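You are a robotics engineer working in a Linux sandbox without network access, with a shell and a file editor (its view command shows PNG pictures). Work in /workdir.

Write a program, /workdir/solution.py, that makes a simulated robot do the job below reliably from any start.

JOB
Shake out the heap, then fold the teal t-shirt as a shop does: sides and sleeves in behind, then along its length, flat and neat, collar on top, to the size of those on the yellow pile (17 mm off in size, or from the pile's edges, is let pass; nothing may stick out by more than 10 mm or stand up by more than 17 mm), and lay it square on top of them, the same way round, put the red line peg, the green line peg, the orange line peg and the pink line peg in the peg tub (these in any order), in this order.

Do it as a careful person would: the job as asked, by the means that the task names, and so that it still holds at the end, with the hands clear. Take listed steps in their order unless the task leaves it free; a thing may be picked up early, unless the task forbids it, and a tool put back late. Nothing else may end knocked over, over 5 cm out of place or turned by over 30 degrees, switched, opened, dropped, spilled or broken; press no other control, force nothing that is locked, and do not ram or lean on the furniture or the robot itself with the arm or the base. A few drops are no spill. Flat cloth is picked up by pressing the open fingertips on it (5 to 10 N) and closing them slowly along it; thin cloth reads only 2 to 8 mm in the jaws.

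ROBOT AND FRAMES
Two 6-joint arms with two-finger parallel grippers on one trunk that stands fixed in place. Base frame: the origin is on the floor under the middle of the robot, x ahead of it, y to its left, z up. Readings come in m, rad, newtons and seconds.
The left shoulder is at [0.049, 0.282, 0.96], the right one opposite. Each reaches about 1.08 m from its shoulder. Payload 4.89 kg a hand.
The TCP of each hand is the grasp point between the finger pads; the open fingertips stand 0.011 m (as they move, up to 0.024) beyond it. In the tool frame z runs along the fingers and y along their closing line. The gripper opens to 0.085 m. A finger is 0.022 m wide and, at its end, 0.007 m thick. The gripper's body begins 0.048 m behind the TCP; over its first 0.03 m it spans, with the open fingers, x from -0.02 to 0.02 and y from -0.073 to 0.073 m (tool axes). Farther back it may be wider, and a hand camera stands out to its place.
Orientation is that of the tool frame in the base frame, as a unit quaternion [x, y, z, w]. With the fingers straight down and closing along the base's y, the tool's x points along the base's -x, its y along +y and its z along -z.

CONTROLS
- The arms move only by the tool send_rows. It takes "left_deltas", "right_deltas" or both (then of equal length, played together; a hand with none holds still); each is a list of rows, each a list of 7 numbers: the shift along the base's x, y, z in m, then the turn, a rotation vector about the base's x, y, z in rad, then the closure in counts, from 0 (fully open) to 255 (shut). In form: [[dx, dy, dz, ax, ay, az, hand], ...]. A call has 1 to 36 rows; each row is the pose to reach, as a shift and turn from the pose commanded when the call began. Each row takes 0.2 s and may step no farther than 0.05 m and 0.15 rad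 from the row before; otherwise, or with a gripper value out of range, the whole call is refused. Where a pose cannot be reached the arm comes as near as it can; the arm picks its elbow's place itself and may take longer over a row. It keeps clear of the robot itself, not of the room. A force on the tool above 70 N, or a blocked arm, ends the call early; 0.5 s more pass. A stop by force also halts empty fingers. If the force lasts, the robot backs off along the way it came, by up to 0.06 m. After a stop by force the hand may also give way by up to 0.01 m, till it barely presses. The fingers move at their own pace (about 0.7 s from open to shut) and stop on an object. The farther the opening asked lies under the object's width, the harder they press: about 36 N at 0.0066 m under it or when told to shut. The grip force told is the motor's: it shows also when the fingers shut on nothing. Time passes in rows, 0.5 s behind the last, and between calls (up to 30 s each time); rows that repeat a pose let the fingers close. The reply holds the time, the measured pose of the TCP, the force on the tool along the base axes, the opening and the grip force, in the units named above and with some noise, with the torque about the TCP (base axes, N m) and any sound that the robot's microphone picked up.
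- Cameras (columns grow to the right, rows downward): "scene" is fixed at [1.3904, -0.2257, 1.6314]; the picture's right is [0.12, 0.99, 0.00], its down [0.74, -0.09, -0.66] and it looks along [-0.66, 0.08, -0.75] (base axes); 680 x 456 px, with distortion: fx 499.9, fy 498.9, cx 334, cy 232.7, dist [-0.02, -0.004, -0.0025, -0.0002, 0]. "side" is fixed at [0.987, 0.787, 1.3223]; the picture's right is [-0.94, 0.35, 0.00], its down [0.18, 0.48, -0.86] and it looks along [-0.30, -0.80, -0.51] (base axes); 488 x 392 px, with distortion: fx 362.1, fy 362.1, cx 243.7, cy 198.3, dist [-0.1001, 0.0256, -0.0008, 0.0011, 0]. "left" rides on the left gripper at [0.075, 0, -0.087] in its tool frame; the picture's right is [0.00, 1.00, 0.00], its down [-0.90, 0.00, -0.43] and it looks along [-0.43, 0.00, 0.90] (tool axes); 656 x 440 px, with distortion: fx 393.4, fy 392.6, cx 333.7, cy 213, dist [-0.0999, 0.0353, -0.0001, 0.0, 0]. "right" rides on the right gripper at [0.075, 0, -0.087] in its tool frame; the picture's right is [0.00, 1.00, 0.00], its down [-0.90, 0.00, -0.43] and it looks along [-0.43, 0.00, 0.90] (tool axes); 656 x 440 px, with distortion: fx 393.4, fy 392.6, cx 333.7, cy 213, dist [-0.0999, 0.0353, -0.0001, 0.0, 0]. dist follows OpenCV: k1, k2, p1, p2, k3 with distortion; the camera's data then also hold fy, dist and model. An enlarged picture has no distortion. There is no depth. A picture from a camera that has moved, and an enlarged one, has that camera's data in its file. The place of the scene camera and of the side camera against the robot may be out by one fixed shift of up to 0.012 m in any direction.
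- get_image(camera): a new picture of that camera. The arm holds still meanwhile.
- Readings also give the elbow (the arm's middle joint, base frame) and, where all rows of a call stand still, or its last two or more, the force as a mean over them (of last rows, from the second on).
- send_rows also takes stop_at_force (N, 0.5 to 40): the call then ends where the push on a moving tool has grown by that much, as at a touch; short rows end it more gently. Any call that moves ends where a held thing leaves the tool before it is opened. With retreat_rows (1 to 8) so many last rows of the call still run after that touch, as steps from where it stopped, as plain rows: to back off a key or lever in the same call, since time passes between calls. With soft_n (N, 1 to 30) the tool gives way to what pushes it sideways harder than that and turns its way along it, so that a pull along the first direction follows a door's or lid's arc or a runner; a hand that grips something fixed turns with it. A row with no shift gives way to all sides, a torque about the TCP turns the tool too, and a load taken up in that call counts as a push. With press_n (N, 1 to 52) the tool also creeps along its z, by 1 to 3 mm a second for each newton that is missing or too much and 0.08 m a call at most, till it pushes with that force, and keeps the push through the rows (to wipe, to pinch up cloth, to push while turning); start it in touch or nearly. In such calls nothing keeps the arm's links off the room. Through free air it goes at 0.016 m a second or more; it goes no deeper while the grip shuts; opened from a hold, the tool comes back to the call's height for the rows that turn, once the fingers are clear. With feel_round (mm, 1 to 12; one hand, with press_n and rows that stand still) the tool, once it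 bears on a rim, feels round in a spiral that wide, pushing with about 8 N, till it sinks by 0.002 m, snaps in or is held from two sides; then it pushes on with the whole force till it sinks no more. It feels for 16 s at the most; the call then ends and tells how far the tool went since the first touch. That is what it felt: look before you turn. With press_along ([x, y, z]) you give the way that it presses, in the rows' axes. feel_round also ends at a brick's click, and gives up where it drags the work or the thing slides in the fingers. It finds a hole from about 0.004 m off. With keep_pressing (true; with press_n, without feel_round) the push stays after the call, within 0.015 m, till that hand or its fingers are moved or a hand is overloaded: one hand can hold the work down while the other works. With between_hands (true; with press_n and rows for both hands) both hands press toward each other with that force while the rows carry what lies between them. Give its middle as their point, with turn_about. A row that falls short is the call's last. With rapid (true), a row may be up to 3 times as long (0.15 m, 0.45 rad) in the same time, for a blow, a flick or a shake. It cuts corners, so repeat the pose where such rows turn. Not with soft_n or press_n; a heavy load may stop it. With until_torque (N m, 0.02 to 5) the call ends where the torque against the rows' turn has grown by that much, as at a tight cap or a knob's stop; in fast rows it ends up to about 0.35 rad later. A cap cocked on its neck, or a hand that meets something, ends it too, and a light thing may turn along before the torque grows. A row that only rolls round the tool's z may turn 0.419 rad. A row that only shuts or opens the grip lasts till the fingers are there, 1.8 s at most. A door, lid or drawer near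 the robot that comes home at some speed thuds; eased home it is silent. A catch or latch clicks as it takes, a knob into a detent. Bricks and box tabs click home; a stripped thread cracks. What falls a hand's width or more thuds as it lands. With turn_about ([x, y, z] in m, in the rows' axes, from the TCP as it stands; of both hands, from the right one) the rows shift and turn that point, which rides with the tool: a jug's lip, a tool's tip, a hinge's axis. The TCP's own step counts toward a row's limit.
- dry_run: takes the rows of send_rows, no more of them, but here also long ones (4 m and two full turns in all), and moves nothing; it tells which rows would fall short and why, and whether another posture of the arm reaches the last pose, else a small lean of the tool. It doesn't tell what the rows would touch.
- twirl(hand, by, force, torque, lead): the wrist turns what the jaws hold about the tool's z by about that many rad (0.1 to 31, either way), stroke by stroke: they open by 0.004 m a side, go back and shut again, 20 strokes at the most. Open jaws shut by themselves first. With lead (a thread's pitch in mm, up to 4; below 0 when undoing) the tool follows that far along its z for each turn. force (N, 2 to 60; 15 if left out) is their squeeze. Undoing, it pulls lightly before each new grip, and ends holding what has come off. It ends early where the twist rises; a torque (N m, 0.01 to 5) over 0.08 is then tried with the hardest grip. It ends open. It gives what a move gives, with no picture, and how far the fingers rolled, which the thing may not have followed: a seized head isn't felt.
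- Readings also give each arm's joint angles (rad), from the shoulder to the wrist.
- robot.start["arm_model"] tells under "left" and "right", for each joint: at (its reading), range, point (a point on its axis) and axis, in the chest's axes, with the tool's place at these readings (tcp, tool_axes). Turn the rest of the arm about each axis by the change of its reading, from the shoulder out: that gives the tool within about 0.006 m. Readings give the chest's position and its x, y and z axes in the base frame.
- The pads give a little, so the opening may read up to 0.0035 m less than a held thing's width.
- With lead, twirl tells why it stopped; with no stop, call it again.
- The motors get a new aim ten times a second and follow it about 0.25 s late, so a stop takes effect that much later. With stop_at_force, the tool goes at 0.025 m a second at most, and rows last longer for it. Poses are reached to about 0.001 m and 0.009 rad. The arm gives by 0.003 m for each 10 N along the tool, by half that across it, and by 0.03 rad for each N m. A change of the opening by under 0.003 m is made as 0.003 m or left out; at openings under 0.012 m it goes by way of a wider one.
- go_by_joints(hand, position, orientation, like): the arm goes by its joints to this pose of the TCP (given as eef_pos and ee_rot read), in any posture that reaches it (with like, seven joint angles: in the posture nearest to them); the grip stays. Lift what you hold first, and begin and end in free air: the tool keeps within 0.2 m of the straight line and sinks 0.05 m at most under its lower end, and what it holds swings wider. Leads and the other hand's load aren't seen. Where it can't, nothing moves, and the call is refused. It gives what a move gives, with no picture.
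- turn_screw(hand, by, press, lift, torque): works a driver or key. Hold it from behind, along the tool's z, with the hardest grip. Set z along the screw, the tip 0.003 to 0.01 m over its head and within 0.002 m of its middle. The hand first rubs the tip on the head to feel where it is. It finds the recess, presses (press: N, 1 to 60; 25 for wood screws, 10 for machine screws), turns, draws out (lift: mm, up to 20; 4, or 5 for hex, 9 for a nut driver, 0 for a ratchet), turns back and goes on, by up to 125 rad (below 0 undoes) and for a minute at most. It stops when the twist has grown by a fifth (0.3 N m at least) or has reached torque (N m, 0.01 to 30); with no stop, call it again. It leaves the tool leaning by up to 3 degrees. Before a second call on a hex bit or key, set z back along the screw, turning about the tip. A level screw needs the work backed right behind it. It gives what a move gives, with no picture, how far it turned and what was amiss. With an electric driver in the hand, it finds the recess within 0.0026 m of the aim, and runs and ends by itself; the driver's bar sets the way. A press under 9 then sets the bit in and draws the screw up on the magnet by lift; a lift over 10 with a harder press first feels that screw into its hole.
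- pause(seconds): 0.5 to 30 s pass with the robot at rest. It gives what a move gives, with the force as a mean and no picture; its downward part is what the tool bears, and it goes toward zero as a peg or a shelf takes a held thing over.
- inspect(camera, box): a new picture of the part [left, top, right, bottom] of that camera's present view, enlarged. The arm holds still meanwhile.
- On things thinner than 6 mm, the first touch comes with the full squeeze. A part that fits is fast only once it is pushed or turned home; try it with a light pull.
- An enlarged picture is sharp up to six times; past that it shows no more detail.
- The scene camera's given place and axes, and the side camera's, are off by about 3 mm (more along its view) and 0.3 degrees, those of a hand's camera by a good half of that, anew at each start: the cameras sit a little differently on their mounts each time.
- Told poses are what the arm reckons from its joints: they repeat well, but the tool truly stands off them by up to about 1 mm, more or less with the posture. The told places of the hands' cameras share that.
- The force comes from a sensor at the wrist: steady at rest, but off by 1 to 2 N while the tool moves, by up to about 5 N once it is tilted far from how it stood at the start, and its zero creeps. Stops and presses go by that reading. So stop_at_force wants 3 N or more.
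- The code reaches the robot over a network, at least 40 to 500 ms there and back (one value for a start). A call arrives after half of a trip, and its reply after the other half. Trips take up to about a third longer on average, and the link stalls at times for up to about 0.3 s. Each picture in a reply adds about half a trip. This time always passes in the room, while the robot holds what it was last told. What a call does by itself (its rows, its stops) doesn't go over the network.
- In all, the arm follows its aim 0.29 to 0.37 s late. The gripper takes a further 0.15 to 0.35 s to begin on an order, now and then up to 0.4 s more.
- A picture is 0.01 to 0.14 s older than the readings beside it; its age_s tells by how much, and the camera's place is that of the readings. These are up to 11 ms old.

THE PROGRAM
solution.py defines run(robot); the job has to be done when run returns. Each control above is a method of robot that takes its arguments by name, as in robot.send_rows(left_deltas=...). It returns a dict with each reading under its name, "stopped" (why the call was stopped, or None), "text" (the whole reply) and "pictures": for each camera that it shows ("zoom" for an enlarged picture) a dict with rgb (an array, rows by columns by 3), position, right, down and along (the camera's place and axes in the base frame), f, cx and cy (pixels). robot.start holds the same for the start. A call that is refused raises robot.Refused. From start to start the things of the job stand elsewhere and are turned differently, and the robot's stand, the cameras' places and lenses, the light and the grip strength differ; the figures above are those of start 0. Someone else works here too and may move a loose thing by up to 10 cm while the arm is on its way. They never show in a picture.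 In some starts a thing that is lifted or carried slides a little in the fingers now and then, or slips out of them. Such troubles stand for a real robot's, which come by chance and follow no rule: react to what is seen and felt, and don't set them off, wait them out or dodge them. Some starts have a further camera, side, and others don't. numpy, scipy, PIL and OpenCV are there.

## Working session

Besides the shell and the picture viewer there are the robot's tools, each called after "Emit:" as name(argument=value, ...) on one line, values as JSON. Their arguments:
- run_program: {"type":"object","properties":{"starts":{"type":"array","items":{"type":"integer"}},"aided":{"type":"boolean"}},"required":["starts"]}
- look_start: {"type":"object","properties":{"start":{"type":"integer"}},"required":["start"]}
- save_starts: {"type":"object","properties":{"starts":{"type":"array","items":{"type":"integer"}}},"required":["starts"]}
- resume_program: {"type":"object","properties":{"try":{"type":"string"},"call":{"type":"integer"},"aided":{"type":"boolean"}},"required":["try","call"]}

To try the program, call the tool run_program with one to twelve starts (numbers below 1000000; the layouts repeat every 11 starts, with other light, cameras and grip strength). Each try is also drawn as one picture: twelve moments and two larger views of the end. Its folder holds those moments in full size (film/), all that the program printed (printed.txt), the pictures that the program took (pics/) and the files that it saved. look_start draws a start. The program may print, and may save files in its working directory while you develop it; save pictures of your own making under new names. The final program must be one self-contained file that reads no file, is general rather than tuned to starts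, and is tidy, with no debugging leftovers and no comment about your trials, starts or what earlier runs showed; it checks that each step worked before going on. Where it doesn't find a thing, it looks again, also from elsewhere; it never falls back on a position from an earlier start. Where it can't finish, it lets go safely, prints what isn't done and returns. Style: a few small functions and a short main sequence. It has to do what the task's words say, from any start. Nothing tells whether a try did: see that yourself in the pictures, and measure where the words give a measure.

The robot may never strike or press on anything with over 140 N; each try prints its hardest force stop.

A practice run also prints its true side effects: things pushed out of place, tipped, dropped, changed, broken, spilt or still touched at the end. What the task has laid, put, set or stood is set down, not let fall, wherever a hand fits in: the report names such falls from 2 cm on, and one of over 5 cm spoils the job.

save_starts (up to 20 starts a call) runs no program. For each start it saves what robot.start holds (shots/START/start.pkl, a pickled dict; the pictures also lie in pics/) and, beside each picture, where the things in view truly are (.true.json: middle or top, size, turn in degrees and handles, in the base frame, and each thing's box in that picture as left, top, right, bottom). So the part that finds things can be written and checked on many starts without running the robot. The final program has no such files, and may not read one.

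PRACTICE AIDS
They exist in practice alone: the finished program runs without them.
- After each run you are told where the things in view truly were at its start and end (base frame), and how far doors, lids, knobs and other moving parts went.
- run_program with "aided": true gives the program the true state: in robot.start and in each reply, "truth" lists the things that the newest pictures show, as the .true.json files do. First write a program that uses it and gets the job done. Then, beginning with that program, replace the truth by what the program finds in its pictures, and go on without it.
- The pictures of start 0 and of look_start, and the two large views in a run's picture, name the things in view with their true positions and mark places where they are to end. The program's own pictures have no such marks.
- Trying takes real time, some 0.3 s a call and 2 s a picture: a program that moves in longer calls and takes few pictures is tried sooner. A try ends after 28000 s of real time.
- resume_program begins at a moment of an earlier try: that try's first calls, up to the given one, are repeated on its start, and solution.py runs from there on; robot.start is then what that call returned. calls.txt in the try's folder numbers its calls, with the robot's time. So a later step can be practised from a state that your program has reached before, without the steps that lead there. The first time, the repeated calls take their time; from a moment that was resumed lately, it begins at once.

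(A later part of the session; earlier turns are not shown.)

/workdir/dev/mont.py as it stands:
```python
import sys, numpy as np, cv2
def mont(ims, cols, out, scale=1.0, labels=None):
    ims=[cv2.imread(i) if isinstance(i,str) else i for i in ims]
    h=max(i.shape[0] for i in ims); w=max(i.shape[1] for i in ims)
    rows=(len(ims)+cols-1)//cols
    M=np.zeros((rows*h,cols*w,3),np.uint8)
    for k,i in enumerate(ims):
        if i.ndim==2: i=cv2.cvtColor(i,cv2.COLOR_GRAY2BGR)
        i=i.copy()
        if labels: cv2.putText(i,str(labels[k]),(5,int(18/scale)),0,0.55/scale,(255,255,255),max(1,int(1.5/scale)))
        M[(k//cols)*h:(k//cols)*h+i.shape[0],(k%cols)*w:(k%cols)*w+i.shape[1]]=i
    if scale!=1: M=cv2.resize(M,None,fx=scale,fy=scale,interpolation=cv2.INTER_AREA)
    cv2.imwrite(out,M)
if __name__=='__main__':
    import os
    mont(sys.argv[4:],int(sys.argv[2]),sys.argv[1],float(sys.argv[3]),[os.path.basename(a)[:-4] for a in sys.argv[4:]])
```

View /workdir/v/a.png

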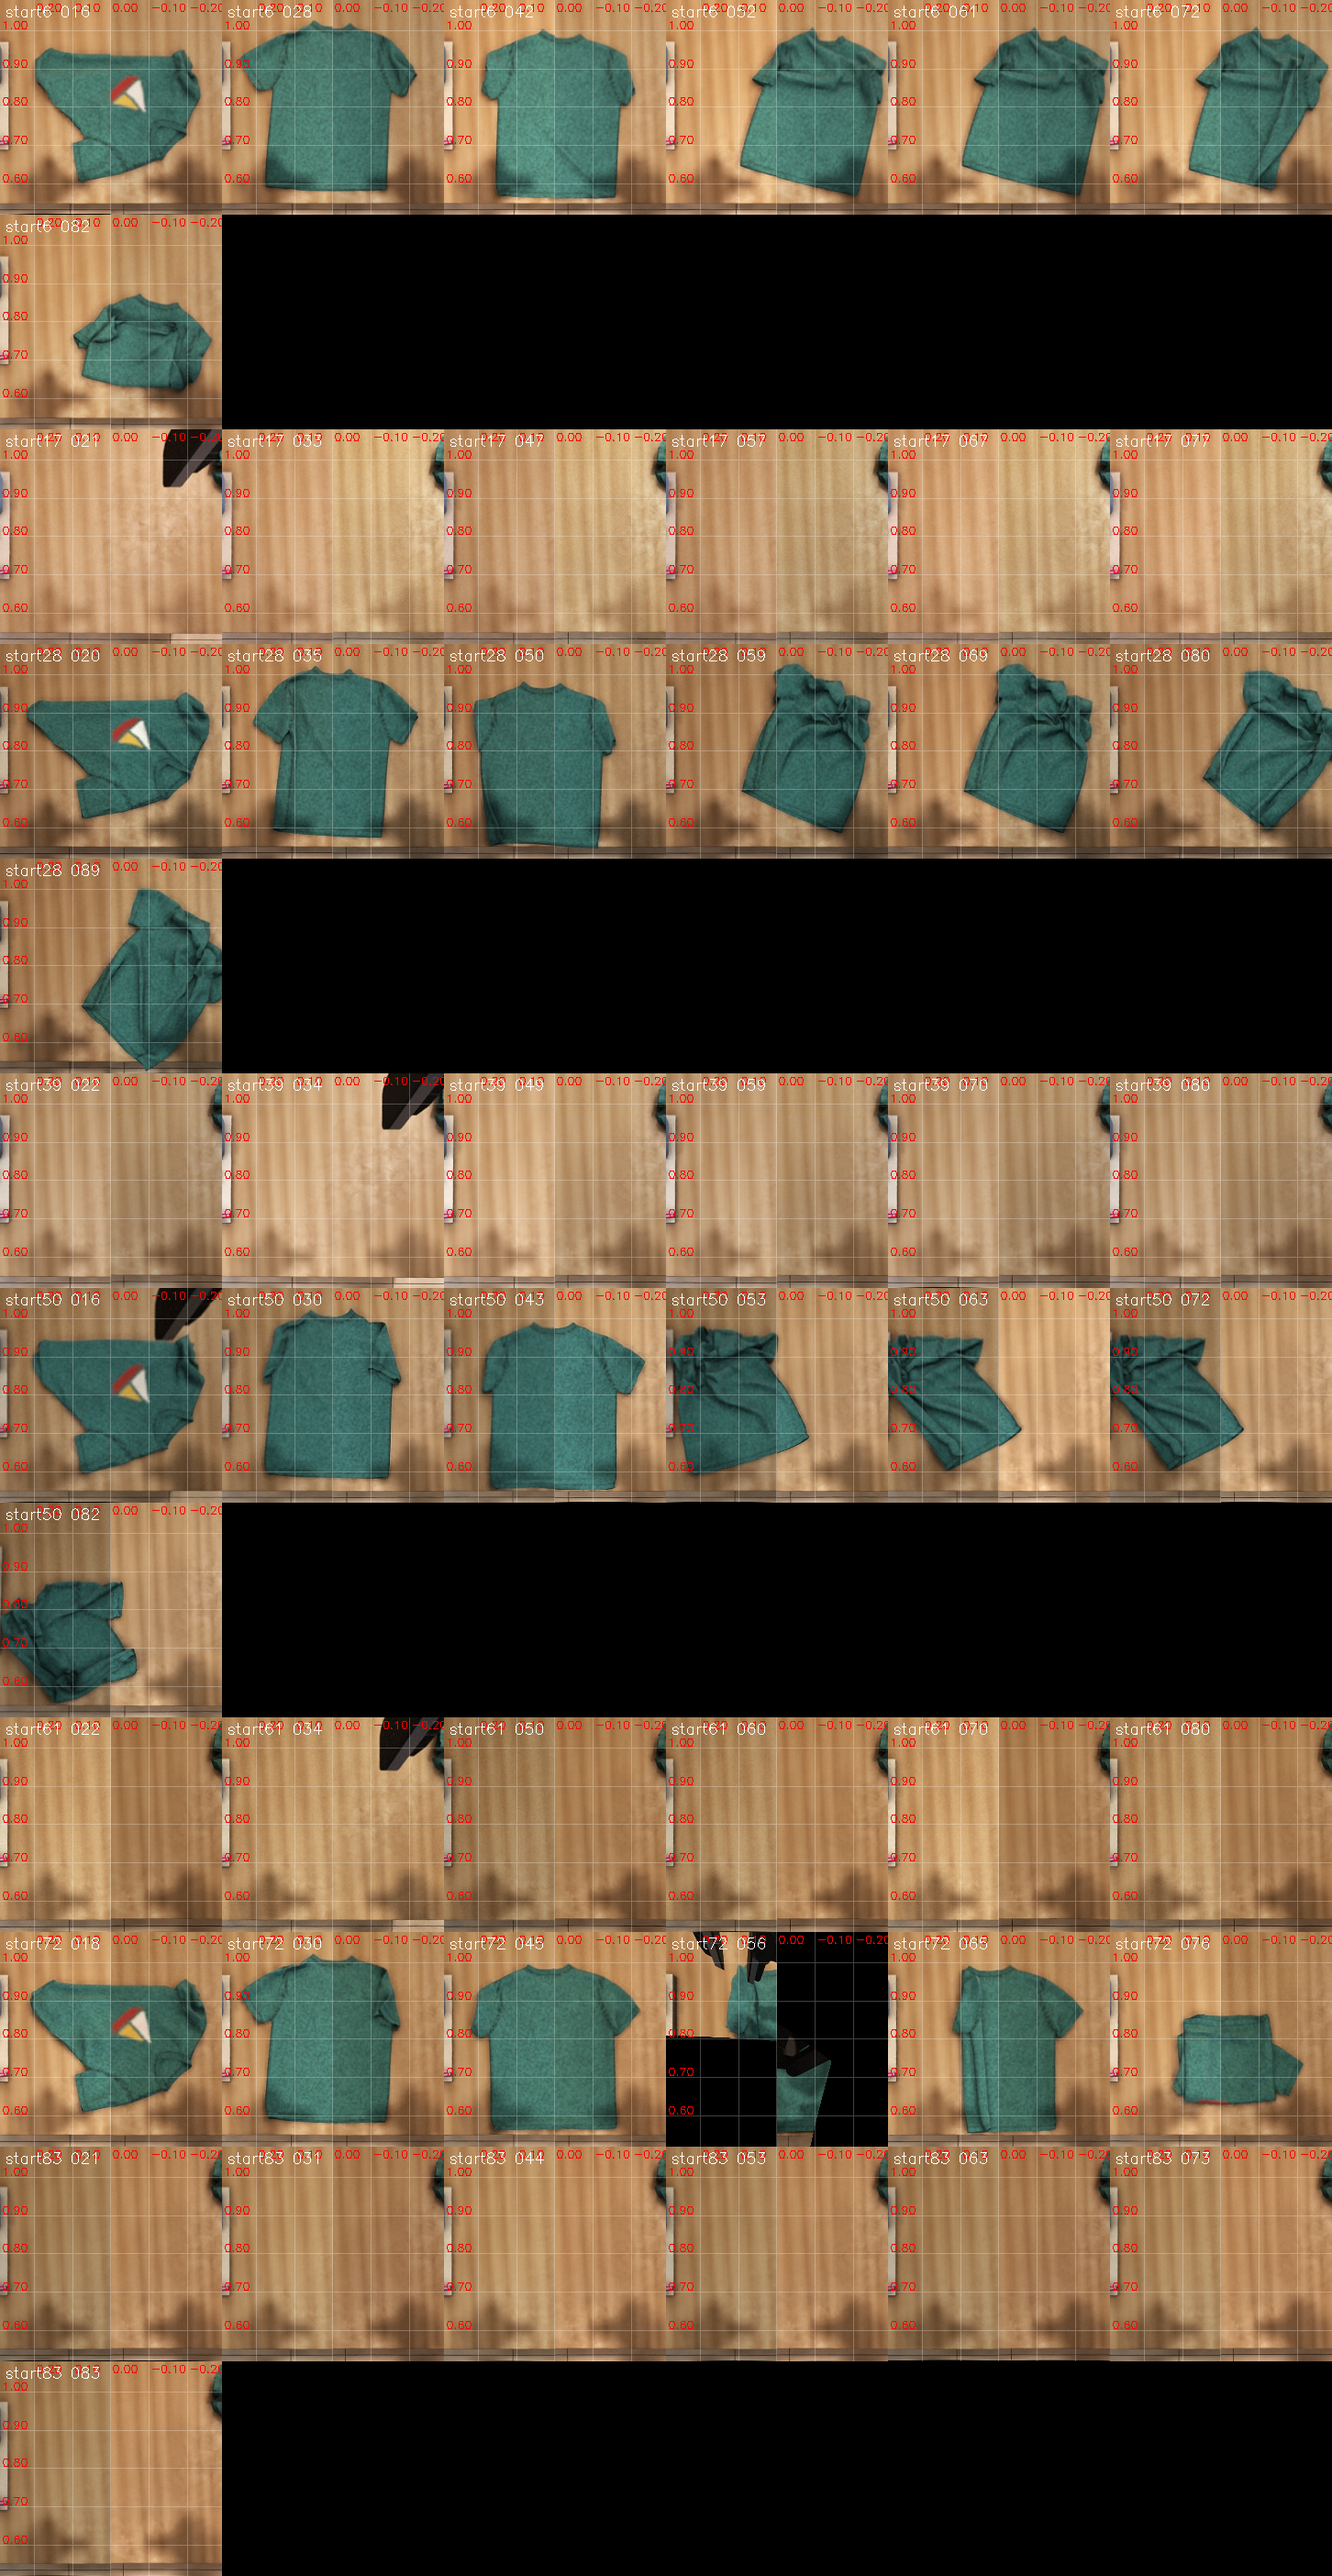

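```bash
cd /workdir; tail -36 runs/006_start72/log.txt | grep -v '^pic right' | sed 's/real=[0-9.]*//; s/.centre.*top_z/top_z/' | cut -c1-190; grep -h "^pic left" runs/006_start{6,28,50,72}/log.txt | sed 's/.*top_z.: \([0-9.]*\).*lies_open.: \([0-9.]*\).*/\1 \2/' | tr '\n' '|'; python3 dev/mont.py v/a.png 3 0.8 $(ls runs/006_start72/pics/*.png | grep -v /000_ | grep 'scene\|side' | tail -6) $(ls runs/006_start72/pics/*right.png | tail -1) $(ls runs/006_start{6,28}/pics/03*scene.png runs/006_start28/pics/04*scene.png 2>/dev/null| head -2)
```

```text
[t=122.3 dt=8.1 ] L [0.866 0.147 0.768] w=0.0036 F=[-0.7, 0.4, 7.6] R [0.58  0.146 0.766] w=0.0040 F=[0.9, 0.6, 5.9] stop=None
[t=126.3 dt=4.0 ] L [0.864 0.052 0.774] w=0.0036 F=[0.7, -0.6, 0.5] R [0.585 0.025 0.774] w=0.0040 F=[1.2, 1.1, 1.3] stop=None
[t=128.2 dt=1.9 ] L [0.864 0.043 0.78 ] w=0.0216 F=[1.2, 0.0, -0.6] R [0.585 0.017 0.78 ] w=0.0221 F=[1.0, 1.4, 0.7] stop=None
[t=129.6 dt=1.4 ] L [0.864 0.018 0.805] w=0.0216 F=[0.3, -0.7, 0.0] R [ 0.586 -0.012  0.81 ] w=0.0221 F=[0.8, 1.2, 0.9] stop=None
[t=130.8 dt=1.2 ] L [0.863 0.02  0.856] w=0.0216 F=[1.7, -0.3, -0.2] R [ 0.586 -0.012  0.91 ] w=0.0221 F=[1.2, 0.8, 0.5] stop=None
pic left {top_z': 0.787, 'own_corners': [[0.566, -0.142, 0.75], [0.562, 0.04, 0.763], [0.881, 0.07, 0.75], [0.883, -0.203, 0.745]], 'lies_open': 0.72, 'neck': [0.984, 0.028, 0.742]}
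[t=132.7 dt=1.9 ] L [0.855 0.016 0.856] w=0.0615 F=[0.1, -0.2, 0.8] R [ 0.594 -0.018  0.908] w=0.0619 F=[-0.1, 0.5, 1.6] stop=stopped in row 2 (left hand): the arm was blocked (arm near 
[t=135.7 dt=3.0 ] L [0.857 0.021 0.846] w=0.0000 F=[0.9, -1.3, 0.4] R [ 0.593 -0.013  0.901] w=0.0000 F=[0.7, 1.0, 1.2] stop=None
[t=137.6 dt=1.9 ] L [0.834 0.01  0.841] w=0.0000 F=[0.9, 0.1, 0.1] R [ 0.624 -0.031  0.889] w=0.0000 F=[0.2, 1.0, 0.3] stop=None
[t=139.4 dt=1.8 ] L [0.834 0.016 0.846] w=0.0221 F=[0.8, 0.4, -0.1] R [ 0.623 -0.025  0.894] w=0.0221 F=[0.9, 0.6, 0.7] stop=None
[t=140.4 dt=1.0 ] L [0.833 0.032 0.861] w=0.0221 F=[1.3, -0.3, -0.4] R [ 0.623 -0.019  0.9  ] w=0.0221 F=[0.8, 0.6, 1.1] stop=None
[t=143.1 dt=2.7 ] L [0.63  0.124 1.22 ] w=0.0848 F=[0.4, -0.2, 0.5] R [ 0.63  -0.125  1.22 ] w=0.0853 F=[-0.1, -0.6, -0.2] stop=None
pic left {top_z': 0.787, 'own_corners': [[0.566, -0.142, 0.75], [0.562, 0.04, 0.763], [0.881, 0.07, 0.75], [0.883, -0.203, 0.745]], 'lies_open': 0.72, 'neck': [0.984, 0.028, 0.742]}
L 0.43393423852706303
[t=147.9 dt=4.8 ] L [0.571 0.069 0.768] w=0.0397 F=[0.7, 0.4, 1.8] R [ 0.577 -0.066  0.766] w=0.0399 F=[-0.1, -0.2, 0.1] stop=None
[t=159.9 dt=12.0 ] L [0.571 0.07  0.768] w=0.0040 F=[1.3, -0.4, 6.9] R [ 0.577 -0.067  0.766] w=0.0048 F=[-0.7, 0.7, 6.5] stop=None
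[t=165.1 dt=5.2 ] L [0.819 0.081 0.776] w=0.0040 F=[-0.9, 0.3, 3.3] R [ 0.825 -0.055  0.774] w=0.0044 F=[-0.1, -0.1, 0.1] stop=None
[t=166.9 dt=1.8 ] L [0.827 0.082 0.782] w=0.0221 F=[0.3, 0.2, -0.1] R [ 0.834 -0.055  0.78 ] w=0.0225 F=[0.1, -0.5, -0.3] stop=None
[t=168.3 dt=1.4 ] L [0.857 0.083 0.811] w=0.0221 F=[-0.7, -0.4, 0.4] R [ 0.863 -0.054  0.81 ] w=0.0225 F=[-0.4, -0.3, 0.0] stop=None
[t=172.1 dt=3.8 ] L [0.63  0.126 1.22 ] w=0.0853 F=[1.0, 0.3, 0.6] R [ 0.63  -0.125  1.22 ] w=0.0853 F=[0.4, -0.4, -0.2] stop=None
pic left {top_z': 0.783, 'own_corners': [[0.864, -0.115, 0.753], [0.863, 0.068, 0.742], [0.717, 0.078, 0.75], [0.743, -0.199, 0.741]], 'lies_open': 0.43, 'neck': [0.817, 0.041, 0.742]}
[t=177.9 dt=5.8 ] L [0.55 0.35 1.15] w=0.0853 F=[0.2, 0.6, 0.3] R [0.665 0.006 0.769] w=0.0500 F=[0.3, 0.0, -0.1] stop=None
[t=181.0 dt=3.1 ] L [0.55 0.35 1.15] w=0.0853 F=[0.2, 0.5, 0.3] R [0.665 0.005 0.769] w=0.0063 F=[-1.4, -1.2, 8.0] stop=None
[t=189.0 dt=8.0 ] L [0.55 0.35 1.15] w=0.0853 F=[0.4, 0.6, 1.6] R [ 0.834 -0.398  1.041] w=0.0048 F=[0.0, -0.1, -0.9] stop=None
[t=190.3 dt=1.3 ] L [0.55 0.35 1.15] w=0.0853 F=[0.4, 0.3, 1.5] R [ 0.834 -0.398  1.036] w=0.0048 F=[0.2, -0.5, -0.9] stop=None
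pic scene {top_z': 1.032, 'own_corners': [[0.825, -0.366, 0.809], [0.779, -0.403, 0.789], [0.86, -0.454, 0.778], [0.841, -0.311, 0.839]], 'lies_open': 0.14, 'neck': [0.822, -0.43, 0.867]}
pic side {top_z': 1.032, 'own_corners': [[0.829, -0.366, 0.809], [0.789, -0.401, 0.788], [0.86, -0.451, 0.778], [0.845, -0.314, 0.838]], 'lies_open': 0.14, 'neck': [0.823, -0.429, 0.867]}
[t=194.5 dt=4.2 ] L [0.55 0.35 1.15] w=0.0853 F=[0.5, 0.4, 0.6] R [ 0.599 -0.431  0.806] w=0.0048 F=[0.5, -1.0, 2.1] stop=None
[t=197.2 dt=2.7 ] L [0.55 0.35 1.15] w=0.0853 F=[0.8, 0.3, 0.5] R [ 0.594 -0.432  0.81 ] w=0.0359 F=[0.3, -0.8, 0.1] stop=None
[t=201.0 dt=3.8 ] L [0.55 0.35 1.15] w=0.0853 F=[-0.2, 0.2, 0.6] R [ 0.637 -0.425  1.1  ] w=0.0853 F=[-0.1, -0.2, -0.5] stop=None
pic scene {top_z': 0.837, 'own_corners': [[0.799, -0.376, 0.783], [0.768, -0.417, 0.783], [0.842, -0.464, 0.758], [0.758, -0.304, 0.774]], 'lies_open': 0.27, 'neck': [0.758, -0.449, 0.796]}
pic side {top_z': 0.837, 'own_corners': [[0.799, -0.376, 0.783], [0.768, -0.417, 0.783], [0.842, -0.464, 0.758], [0.758, -0.304, 0.774]], 'lies_open': 0.27, 'neck': [0.758, -0.449, 0.796]}
0.77 0.69|0.761 0.97|0.768 0.93|0.786 0.79|0.786 0.79|0.778 0.68|0.778 0.45|0.77 0.67|0.766 0.88|0.765 0.87|0.79 0.66|0.79 0.66|0.784 0.61|0.782 0.7|0.77 0.71|0.763 0.88|0.769 0.94|0.79 0.64|0.795 0.52|0.795 0.52|0.787 0.52|0.77 0.72|0.769 0.92|0.762 0.96|0.787 0.72|0.787 0.72|0.783 0.43|
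```

View /workdir/v/a.png

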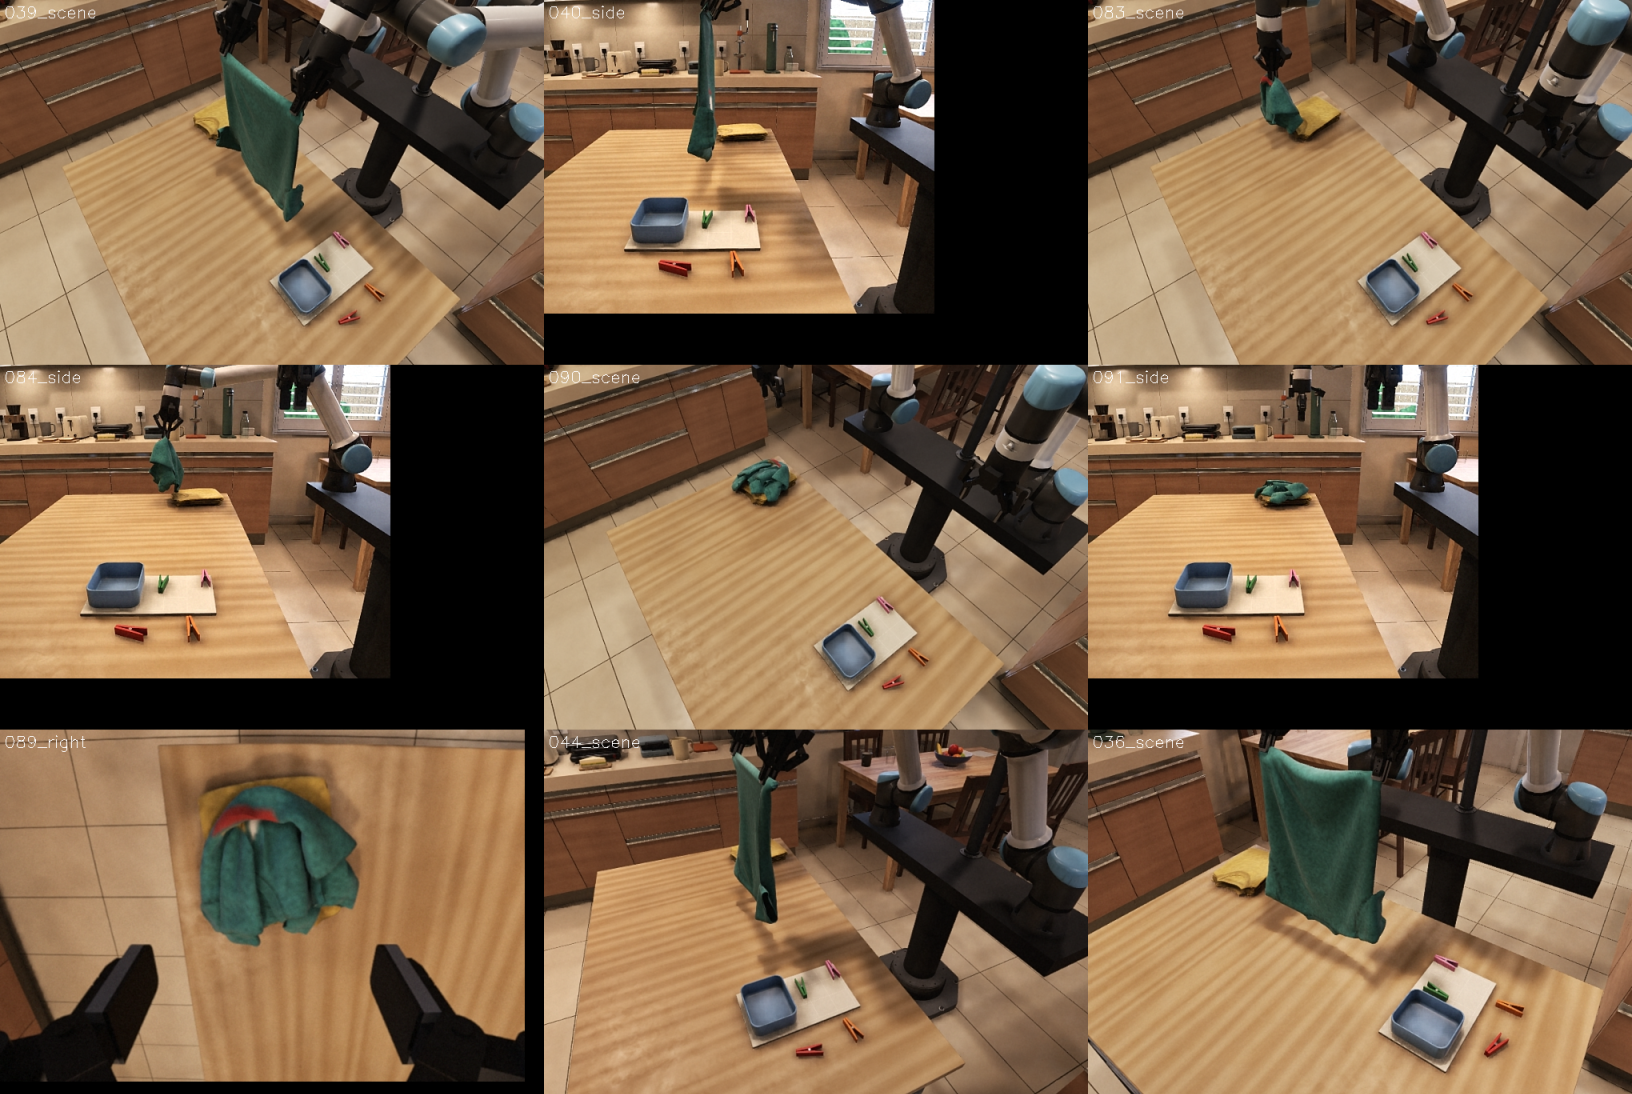

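```bash
cd /workdir; echo ------; cat dev/lib.py; echo ------; cat dev/ops.py; echo -----; cat solution.py
```

```text
------
import time, os, pickle, numpy as np, cv2
from scipy.spatial.transform import Rotation as Rot, Slerp
DOWN=Rot.from_quat([0,1,0,0])
def ori(yaw=0,tilt=0,toward=0):
    """fingers down, turned by yaw (deg) about z, then leaned so the fingers point 'toward' (deg) by tilt"""
    a=np.radians(toward)
    return Rot.from_rotvec(np.radians(tilt)*np.array([np.sin(a),-np.cos(a),0]))*Rot.from_euler('z',yaw,degrees=True)*DOWN
_f=None
def log(*a):
    global _f
    if _f is None: _f=open('log.txt','a')
    print(*a,file=_f,flush=True)
SIDE={'left':1,'right':-1}
def stretch(h,p,R):
    '''shoulder to wrist distance for this pose'''
    z=R.as_matrix()[:,2]; W=np.array(p,float)-0.2417*z-[0.06,0.42*SIDE[h],0.96]
    r=np.hypot(*W[:2]); a=np.arctan2(W[1],W[0])+SIDE[h]*np.arcsin(0.128/r)
    e=np.array([np.cos(a),np.sin(a),0]); n=np.array([-np.sin(a),np.cos(a),0])
    u=np.cross(z,n); u/=np.linalg.norm(u)
    J=W-0.0997*u
    return np.hypot(J@e,J[2])
def lean(h,p,yaw=0,toward=None,lim=0.80,least=0):
    if toward is None: toward=np.degrees(np.arctan2(p[1]-0.42*SIDE[h],p[0]-0.06))
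    for t in range(least,91,2):
        R=ori(yaw,t,toward)
        if stretch(h,p,R)<lim: return R
    log('UNREACHABLE',h,p)
    return min((ori(yaw,t,toward) for t in range(0,91,2)),key=lambda R:stretch(h,p,R))
def startno(): return int(os.getcwd().split('start')[-1].split('_')[0])
class Bot:
    def __init__(s,robot,grip=None):
        s.r=robot; s.last=robot.start; s.grip=grip or {h:(0 if robot.start[h+'_width']>0.03 else 255) for h in('left','right')}; s.t0=time.time()
    def pos(s,h): return np.array(s.last[h+'_eef_pos'])
    def rot(s,h): return Rot.from_quat(s.last[h+'_ee_rot'])
    def send(s,**k):
        t=time.time(); t0=s.last['t']
        s.last=s.r.send_rows(**k)
        L=s.last
        log(f"[t={L['t']:.1f} dt={L['t']-t0:.1f} real={time.time()-t:.1f}] L {np.round(L['left_eef_pos'],3)} w={L['left_width']:.4f} F={L['left_contact_force']} R {np.round(L['right_eef_pos'],3)} w={L['right_width']:.4f} F={L['right_contact_force']} stop={str(L['stopped'])[:60]}")
        return L
    def rows(s,poses,**k):
        """poses: {hand:[(pos,rot,grip)...]} absolute"""
        n=len(next(iter(poses.values())))
        base={h:(s.pos(h),s.rot(h)) for h in poses}
        for i in range(0,n,36):
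            a={}
            for h,ps in poses.items():
                p0,r0=base[h]
                a[h+'_deltas']=[[*map(float,p-p0),*map(float,(r*r0.inv()).as_rotvec()),int(round(g))] for p,r,g in ps[i:i+36]]
                e=ps[min(i+35,n-1)]; base[h]=(e[0],e[1]); s.grip[h]=e[2]
            L=s.send(**a,**k)
            if L['stopped']: break
        return L
    def path(s,ways,step=0.04,turn=0.13,hold=0,**k):
        """ways: list of {hand:(pos,rot,grip)}; None keeps"""
        hands={h for w in ways for h in w if h in('left','right')}
        cur={h:(s.pos(h),s.rot(h),s.grip[h]) for h in hands}; out={h:[] for h in hands}
        for w in ways:
            nx={}
            for h in hands:
                t=tuple(w.get(h,()))+(None,)*3
                nx[h]=(cur[h][0] if t[0] is None else np.array(t[0],float),cur[h][1] if t[1] is None else t[1],cur[h][2] if t[2] is None else t[2])
            n=max([w.get('n',1)]+[int(np.ceil(max(np.linalg.norm(nx[h][0]-cur[h][0])/w.get('step',step),(nx[h][1]*cur[h][1].inv()).magnitude()/turn))) for h in hands])
            for h in hands:
                rv=(nx[h][1]*cur[h][1].inv()).as_rotvec()
                for i in range(1,n+1):
                    u=i/n; out[h].append((cur[h][0]+(nx[h][0]-cur[h][0])*u,Rot.from_rotvec(rv*u)*cur[h][1],cur[h][2]+(nx[h][2]-cur[h][2])*u))
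            cur=nx
        for h in hands: out[h]+=[cur[h]]*hold
        return s.rows(out,**k)
    def go(s,h,p=None,r=None,g=None,n=1,**k): return s.path([{h:(p,r,g),'n':n}],**k)
    def pic(s,cam):
        t=time.time(); L=s.r.get_image(camera=cam); s.truth=L.get('truth'); s.last=L if 'left_eef_pos' in L else s.last; log('pic',cam,{k:v for k,v in (s.shirt() or {}).items() if k not in('name','box')}); return L['pictures'][cam]
    def shirt(s,L=None):
        for t in ((L or {}).get('truth') or s.truth or []):
            if t['name'].startswith('teal'): return t
    def pinch(s,hands,force=7,n=3):
        a={}
        for h in hands:
            g=s.grip[h]; x=s.rot(h).as_matrix()[:,0]*[1,1,0]
            a[h+'_deltas']=[[*map(float,x*0.0003*i),0,0,0,int(g+(255-g)*min(i,n)/n)] for i in range(n+1)]
            s.grip[h]=255
        return s.send(**a,press_n=force)
------
from lib import *
def az(d): return np.degrees(np.arctan2(d[1],d[0]))
def wrap(a,m=180): return (a+m/2)%m-m/2
def unit(d): d=np.array(d,float); return d/np.linalg.norm(d)
def dirv(a): return np.array([np.cos(np.radians(a)),np.sin(np.radians(a))])
T=0.74
def counts(w): return int(255*(1-w/0.085))
def look(b):
    b.pic('scene'); return b.shirt()
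def level(h,p,yaw):
    """lean only about the closing line if that reaches"""
    out=az([p[0]-0.06,p[1]-0.42*SIDE[h]])
    tw=yaw if abs(wrap(yaw-out,360))<90 else yaw+180
    for t in range(0,42,2):
        if stretch(h,p,ori(yaw,t,tw))<0.805: return ori(yaw,t,tw)
    return lean(h,p,yaw)
def tipz(R,w):
    M=R.as_matrix(); ext=0.024-0.013*(w/0.085)**2.7
    return ext*-M[2,2]+abs(M[2,1])*(w/2+0.004)+abs(M[2,0])*0.011
def tcp(R,xy,w,z): return np.array([*(np.array(xy)-R.as_matrix()[:2,2]*0.022),z+tipz(R,w)])
def grab(b,spots,w=0.04,force=7,z=T+0.002,via=None,high=0.1):
    P={}
    for h,(xy,yaw) in spots.items():
        R=level(h,[*xy,0.765],yaw); P[h]=(tcp(R,xy,w,z),R)
    b.path((via or [])+[{h:(p+[0,0,high],R,counts(w)) for h,(p,R) in P.items()},{h:(p+[0,0,0.012],) for h,(p,R) in P.items()},{h:(p,) for h,(p,R) in P.items()}],step=0.05)
    b.pinch(list(spots),force)
def park(b,yc,up=0.1,back=None):
    b.path([{h:(b.pos(h)+[0,0,up*(b.pos(h)[2]<0.9)]+(back if back is not None else 0),) for h in SIDE},{'left':([0.63,yc+0.125,1.22],ori(),0),'right':([0.63,yc-0.125,1.22],ori(),0)}],step=0.05,turn=0.149)
    b.pic('left'); b.pic('right'); return b.shirt()
def shake(b,hands,d,n=3):
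    if d is None: return
    d=np.array(d); rows=[]
    for i in range(n): rows+=[[*map(float,d),0,0,0,255],[*map(float,-d),0,0,0,255]]
    rows+=[[0,0,0,0,0,0,255]]*3
    b.send(**{h+'_deltas':rows for h in hands},rapid=True)
def release(b,hands,w=0.03,shift=None):
    b.path([{**{h:(b.pos(h)+[0,0,0.004]+(shift[h] if shift else 0),None,counts(w)) for h in hands},'n':2}],hold=0)
def frame(S):
    """origin at collar middle, a toward hem, l lateral"""
    K=np.array(S['own_corners'])[:,:2]; n=np.array(S['neck'])[:2]
    a=unit((K[0]+K[1])/2-n); return n-0.008*a,a,np.array([a[1],-a[0]])
def diagonal(b,yc,w=0.042,inset=0.005,sh=None):
    S=b.shirt(); c=np.array(S['centre']); K=np.array(S['own_corners'])
    k=K[3]; d=unit((c-k)[:2]); p=k[:2]+d*inset
    R=lean('right',[*p,0.77],az(d)-90)
    b.path([{'right':([*p,0.92],R,counts(w)),'left':([0.55,0.4,1.05],ori())},{'right':([*p,0.78],)},{'right':([*p,0.767],)}],step=0.05)
    b.pinch(['right'])
    b.path([{'right':([p[0]-0.05,p[1],1.0],)},{'right':([0.78,-0.15,1.22],ori(0,35,20))},{'right':([0.78,yc+0.1,1.22],),'step':0.04},{'right':([0.78,yc+0.1,1.2],),'n':3},{'right':([0.78,yc+0.05,1.1],ori(0,20,20))},{'right':([0.78,yc-0.25,0.85],ori())}],step=0.05)
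    S=look(b); K=np.array(S['own_corners'])[:,:2]; c=np.array(S['centre'])[:2]
    l=K[1]; pl=l+0.005*unit(c-l)
    grab(b,{'left':(pl,wrap(az(c-l)-90))})
    def both(x,z,w,t=10,**k): return {'left':([x,yc+w/2,z],ori(0,t)),'right':([x,yc-w/2,z],ori(0,t)),**k}
    b.path([both(0.75,1.0,0.3),both(0.68,1.12,0.36,20)],step=0.05)
    for w in (0.38,0.40,0.42,0.44,0.46):
        L=b.path([both(0.68,1.12,w,20)],hold=0)
        if L['right_contact_force'][1]-L['left_contact_force'][1]>3.5: break
    b.path([both(0.56,1.08,w,10),both(0.58,0.95,w,0),both(0.7,0.85,w,0),both(0.88,0.8,w,10),both(0.90,0.772,w,10)],step=0.05)
    release(b,SIDE)
    return park(b,yc)
def pair(x,y,z,w,yaw=90,least=0):
    o={}
    for h,s in SIDE.items():
        p=[x,y+s*w/2,z]; o[h]=(p,lean(h,p,-s*yaw,toward=0,lim=0.79,least=least))
    return o
def shoulders(b,yc,lat,w=0.04,sh=None):
    S=b.shirt(); K=np.array(S['own_corners'])[:,:2]; n=np.array(S['neck'])[:2]
    a=dirv(az(K[2]-n)-np.degrees(np.arctan2(0.245,0.103))); l=np.array([-a[1],a[0]]); o=n-0.008*a
    al=0.008+(lat-0.046)*0.55
    pl,pr=o+a*al+l*lat,o+a*al-l*lat
    grab(b,{'left':(pl,az(a)-90),'right':(pr,az(a)+90)},w)
    W=2*lat+0.004; m=(pl+pr)/2+a*0.06
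    b.path([{h:([*(m+l*s*W/2),1.0],lean(h,[*(m+l*s*W/2),1.0],az(a)-90*s,lim=0.79)) for h,s in SIDE.items()},pair(0.7,yc,1.2,W),pair(0.55,yc,1.23,W)],step=0.05)
    shake(b,SIDE,sh)
    b.path([pair(0.53,yc,0.95,W),pair(0.65,yc,0.85,W),pair(0.94,yc,0.80,W),pair(0.96,yc,0.775,W)],step=0.05)
    release(b,SIDE,shift={h:np.array([0.005,0,0.004]) for h in SIDE})
    return park(b,yc)
def hemlay(b,yc,w=0.04,sh=None,x0=0.97):
    S=b.shirt(); K=np.array(S['own_corners'])[:,:2]; o,a,l=frame(S)
    A,B=(K[0],K[1]) if K[0][1]>K[1][1] else (K[1],K[0])
    l=unit(A-B)
    grab(b,{'left':(A-0.015*l-0.012*a,az(l)-180),'right':(B+0.015*l-0.012*a,az(l))},w)
    W=0.284
    b.path([pair(0.7,yc,1.0,W),pair(0.8,yc,1.24,W,least=30)],step=0.05)
    shake(b,SIDE,sh); b.pic('scene'); b.pic('side')
    b.path([pair(x0,yc,1.2,W),{**pair(x0-0.03,yc,1.14,W),'step':0.04},pair(0.72,yc,0.89,W),pair(0.62,yc,0.80,W),pair(0.585,yc,0.774,W)],step=0.05)
    release(b,SIDE,shift={h:np.array([-0.005,0,0.004]) for h in SIDE})
    return park(b,yc)
def tipspot(S,s,F):
    o,a,l=F; l=l*np.sign(l[1])*s
    K=np.array(S['own_corners'])[2:,:2]; k=K[np.argmax(K@l)]
    return k-0.018*l+0.012*a,l
def sleeves(b,yc):
    S=b.shirt(); F=frame(S); o,a,_=F; sp={}
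    for h,s in SIDE.items():
        p,l=tipspot(S,s,F); sp[h]=(p,wrap(az(l)-90))
    grab(b,sp,0.035); l=tipspot(S,1,F)[1]
    def at(lat,z): return {h:([*(o+a*0.125+l*s*lat),z],) for h,s in SIDE.items()}
    b.path([at(0.21,0.82),{**at(0.232,0.79),'n':3},{**at(0.232,0.772),'n':2}])
    release(b,SIDE,0.025,shift={h:np.array([0,s*0.008,0.002]) for h,s in SIDE.items()})
    return park(b,yc)
def rolled(h,p,yaw,roll,n):
    Q=Rot.from_rotvec(np.radians(roll)*np.array([-n[1],n[0],0]))
    out=az([p[0]-0.06,p[1]-0.42*SIDE[h]])
    tw=yaw if abs(wrap(yaw-out,360))<90 else yaw+180
    for t in range(0,50,2):
        if stretch(h,p,Q*ori(yaw,t,tw))<0.80: return Q*ori(yaw,t,tw)
    log('no roll',h,p); return lean(h,p,yaw)
def fold(b,spots,line,n,w=0.035,rise=0.8,short=0.0,z=T+0.002,drop=0.012,roll=0,pull=0):
    """spots {hand:(xy,yaw)}; fold line through 'line' with inward normal n"""
    grab(b,spots,w,z=z)
    ways=[]; N=8
    if pull: ways+=[{h:([*(xy-n*pull*u),0.78],) for h,(xy,yaw) in spots.items()} for u in (0.1,1)]
    for i in range(1,N+1):
        t=np.pi*i/N; d={}
        for h,(xy,yaw) in spots.items():
            r=(line-xy)@n; q=xy+n*((r-short/2)*(1-np.cos(t))-pull); zz=T+0.002+rise*r*np.sin(t)+drop*i/N
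            R=rolled(h,[*q,zz+0.02],yaw,roll*max(0,2*i/N-1),n)
            d[h]=(tcp(R,q,0.004,zz),R)
        ways.append(d)
    b.path(ways,step=0.04)
    release(b,list(spots),w=0.022,shift={h:np.array([*(n*0.008),0.002]) for h in spots})
    b.path([{h:(b.pos(h)+[*(n*0.03),0.03],) for h in spots}])
def side(b,yc,s,**k):
    S=b.shirt(); o,a,l=F=b.F; p,l=tipspot(S,s,F)
    K=np.array(S['own_corners'])[:2,:2]; c=K[np.argmax(K@l)]
    outer,inner=('left','right') if s>0 else ('right','left')
    yaw=wrap(az(l)-90)
    fold(b,{outer:(p,yaw),inner:(c-a*0.018-l*0.012,yaw)},o+l*0.09,-l,**k)
    return park(b,yc)
def hemfold(b,yc,**k):
    o,a,l=b.F; l=l*np.sign(l[1]); K=np.array(b.shirt()['own_corners'])[:,:2]; L=((K[0]+K[1])/2-o)@a; log('L',L)
    fold(b,{'left':(o+a*(L-0.012)+l*0.068,az(l)-180),'right':(o+a*(L-0.012)-l*0.068,az(l))},o+a*0.222,-a,w=0.04,z=T+0.005,**k)
    return park(b,yc)
def transfer(b,yc,pile,pyaw,tilt,w=0.05,inset=0.012):
    S=b.shirt(); C=np.array(S['corners'])[:,:2]; C=C[np.argsort(C[:,0])]; o,a,l=b.F
    e=(C[0]+C[1])/2; e=o+a*((e-o)@a); yaw=az(a)%360-90
    grab(b,{'right':(e-a*inset,yaw)},w,z=T+0.008,via=[{'left':([0.55,0.35,1.15],)}])
    u=dirv(pyaw+90); y2=az(u)-90
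    def at(s,z,t): 
        R=ori(y2,t,az(u)); return {'right':([*(pile+u*s),z],R)}
    b.path([{'right':([*(e-a*0.04),0.88],)},{'right':([*(e-a*0.12),1.04],)},{**at(0.0,1.06,0)},{**at(0.13,1.05,10)},{**at(0.13,1.04,10),'n':4}],step=0.04,turn=0.14)
    b.pic('scene'); b.pic('side')
    zt=0.782
    b.path([at(0.11,zt+0.21,10),at(-0.04,zt+0.08,tilt*0.7),at(-0.10,zt+0.035,tilt),at(-0.108,zt+0.03-0.008*(tilt>30),tilt)],step=0.03)
    release(b,['right'],0.035,shift={'right':np.array([*(-u*0.006),0.002])})
    b.path([{'right':(b.pos('right')+[*(-u*0.05*np.sin(np.radians(tilt))),0.05*np.cos(np.radians(tilt))],)},{'right':([*(pile-u*0.07),1.1],ori(),0)}])
    b.pic('right'); b.pic('scene'); b.pic('side')
-----
import sys,os
sys.path.insert(0,'/workdir/dev')
from ops import *
def run(robot):
    v=startno()//11
    b=Bot(robot); b.truth=robot.start['truth']; yc=0.0
    V,H=[0,0,0.06],[0.06,0,0]
    diagonal(b,yc,*[(0.042,0.005),(0.025,-0.005)][v%2])
    shoulders(b,yc,0.11,sh=[None,None,V,V,H,H,None,None][v])
    hemlay(b,yc,sh=[V,V,H,H,None,V,H,None][v])
    if v in(0,2,4,7): sleeves(b,yc)
    b.F=frame(b.shirt())
    k=dict(roll=[0,35][v//2%2],rise=[0.8,0.6][v//4])
    side(b,yc,1,**k); side(b,yc,-1,**k); hemfold(b,yc,pull=0.15,roll=[0,20][v%2],rise=0.7)
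    transfer(b,yc,np.array([0.706,-0.416]),-82,[55,30,0][v%3])
```

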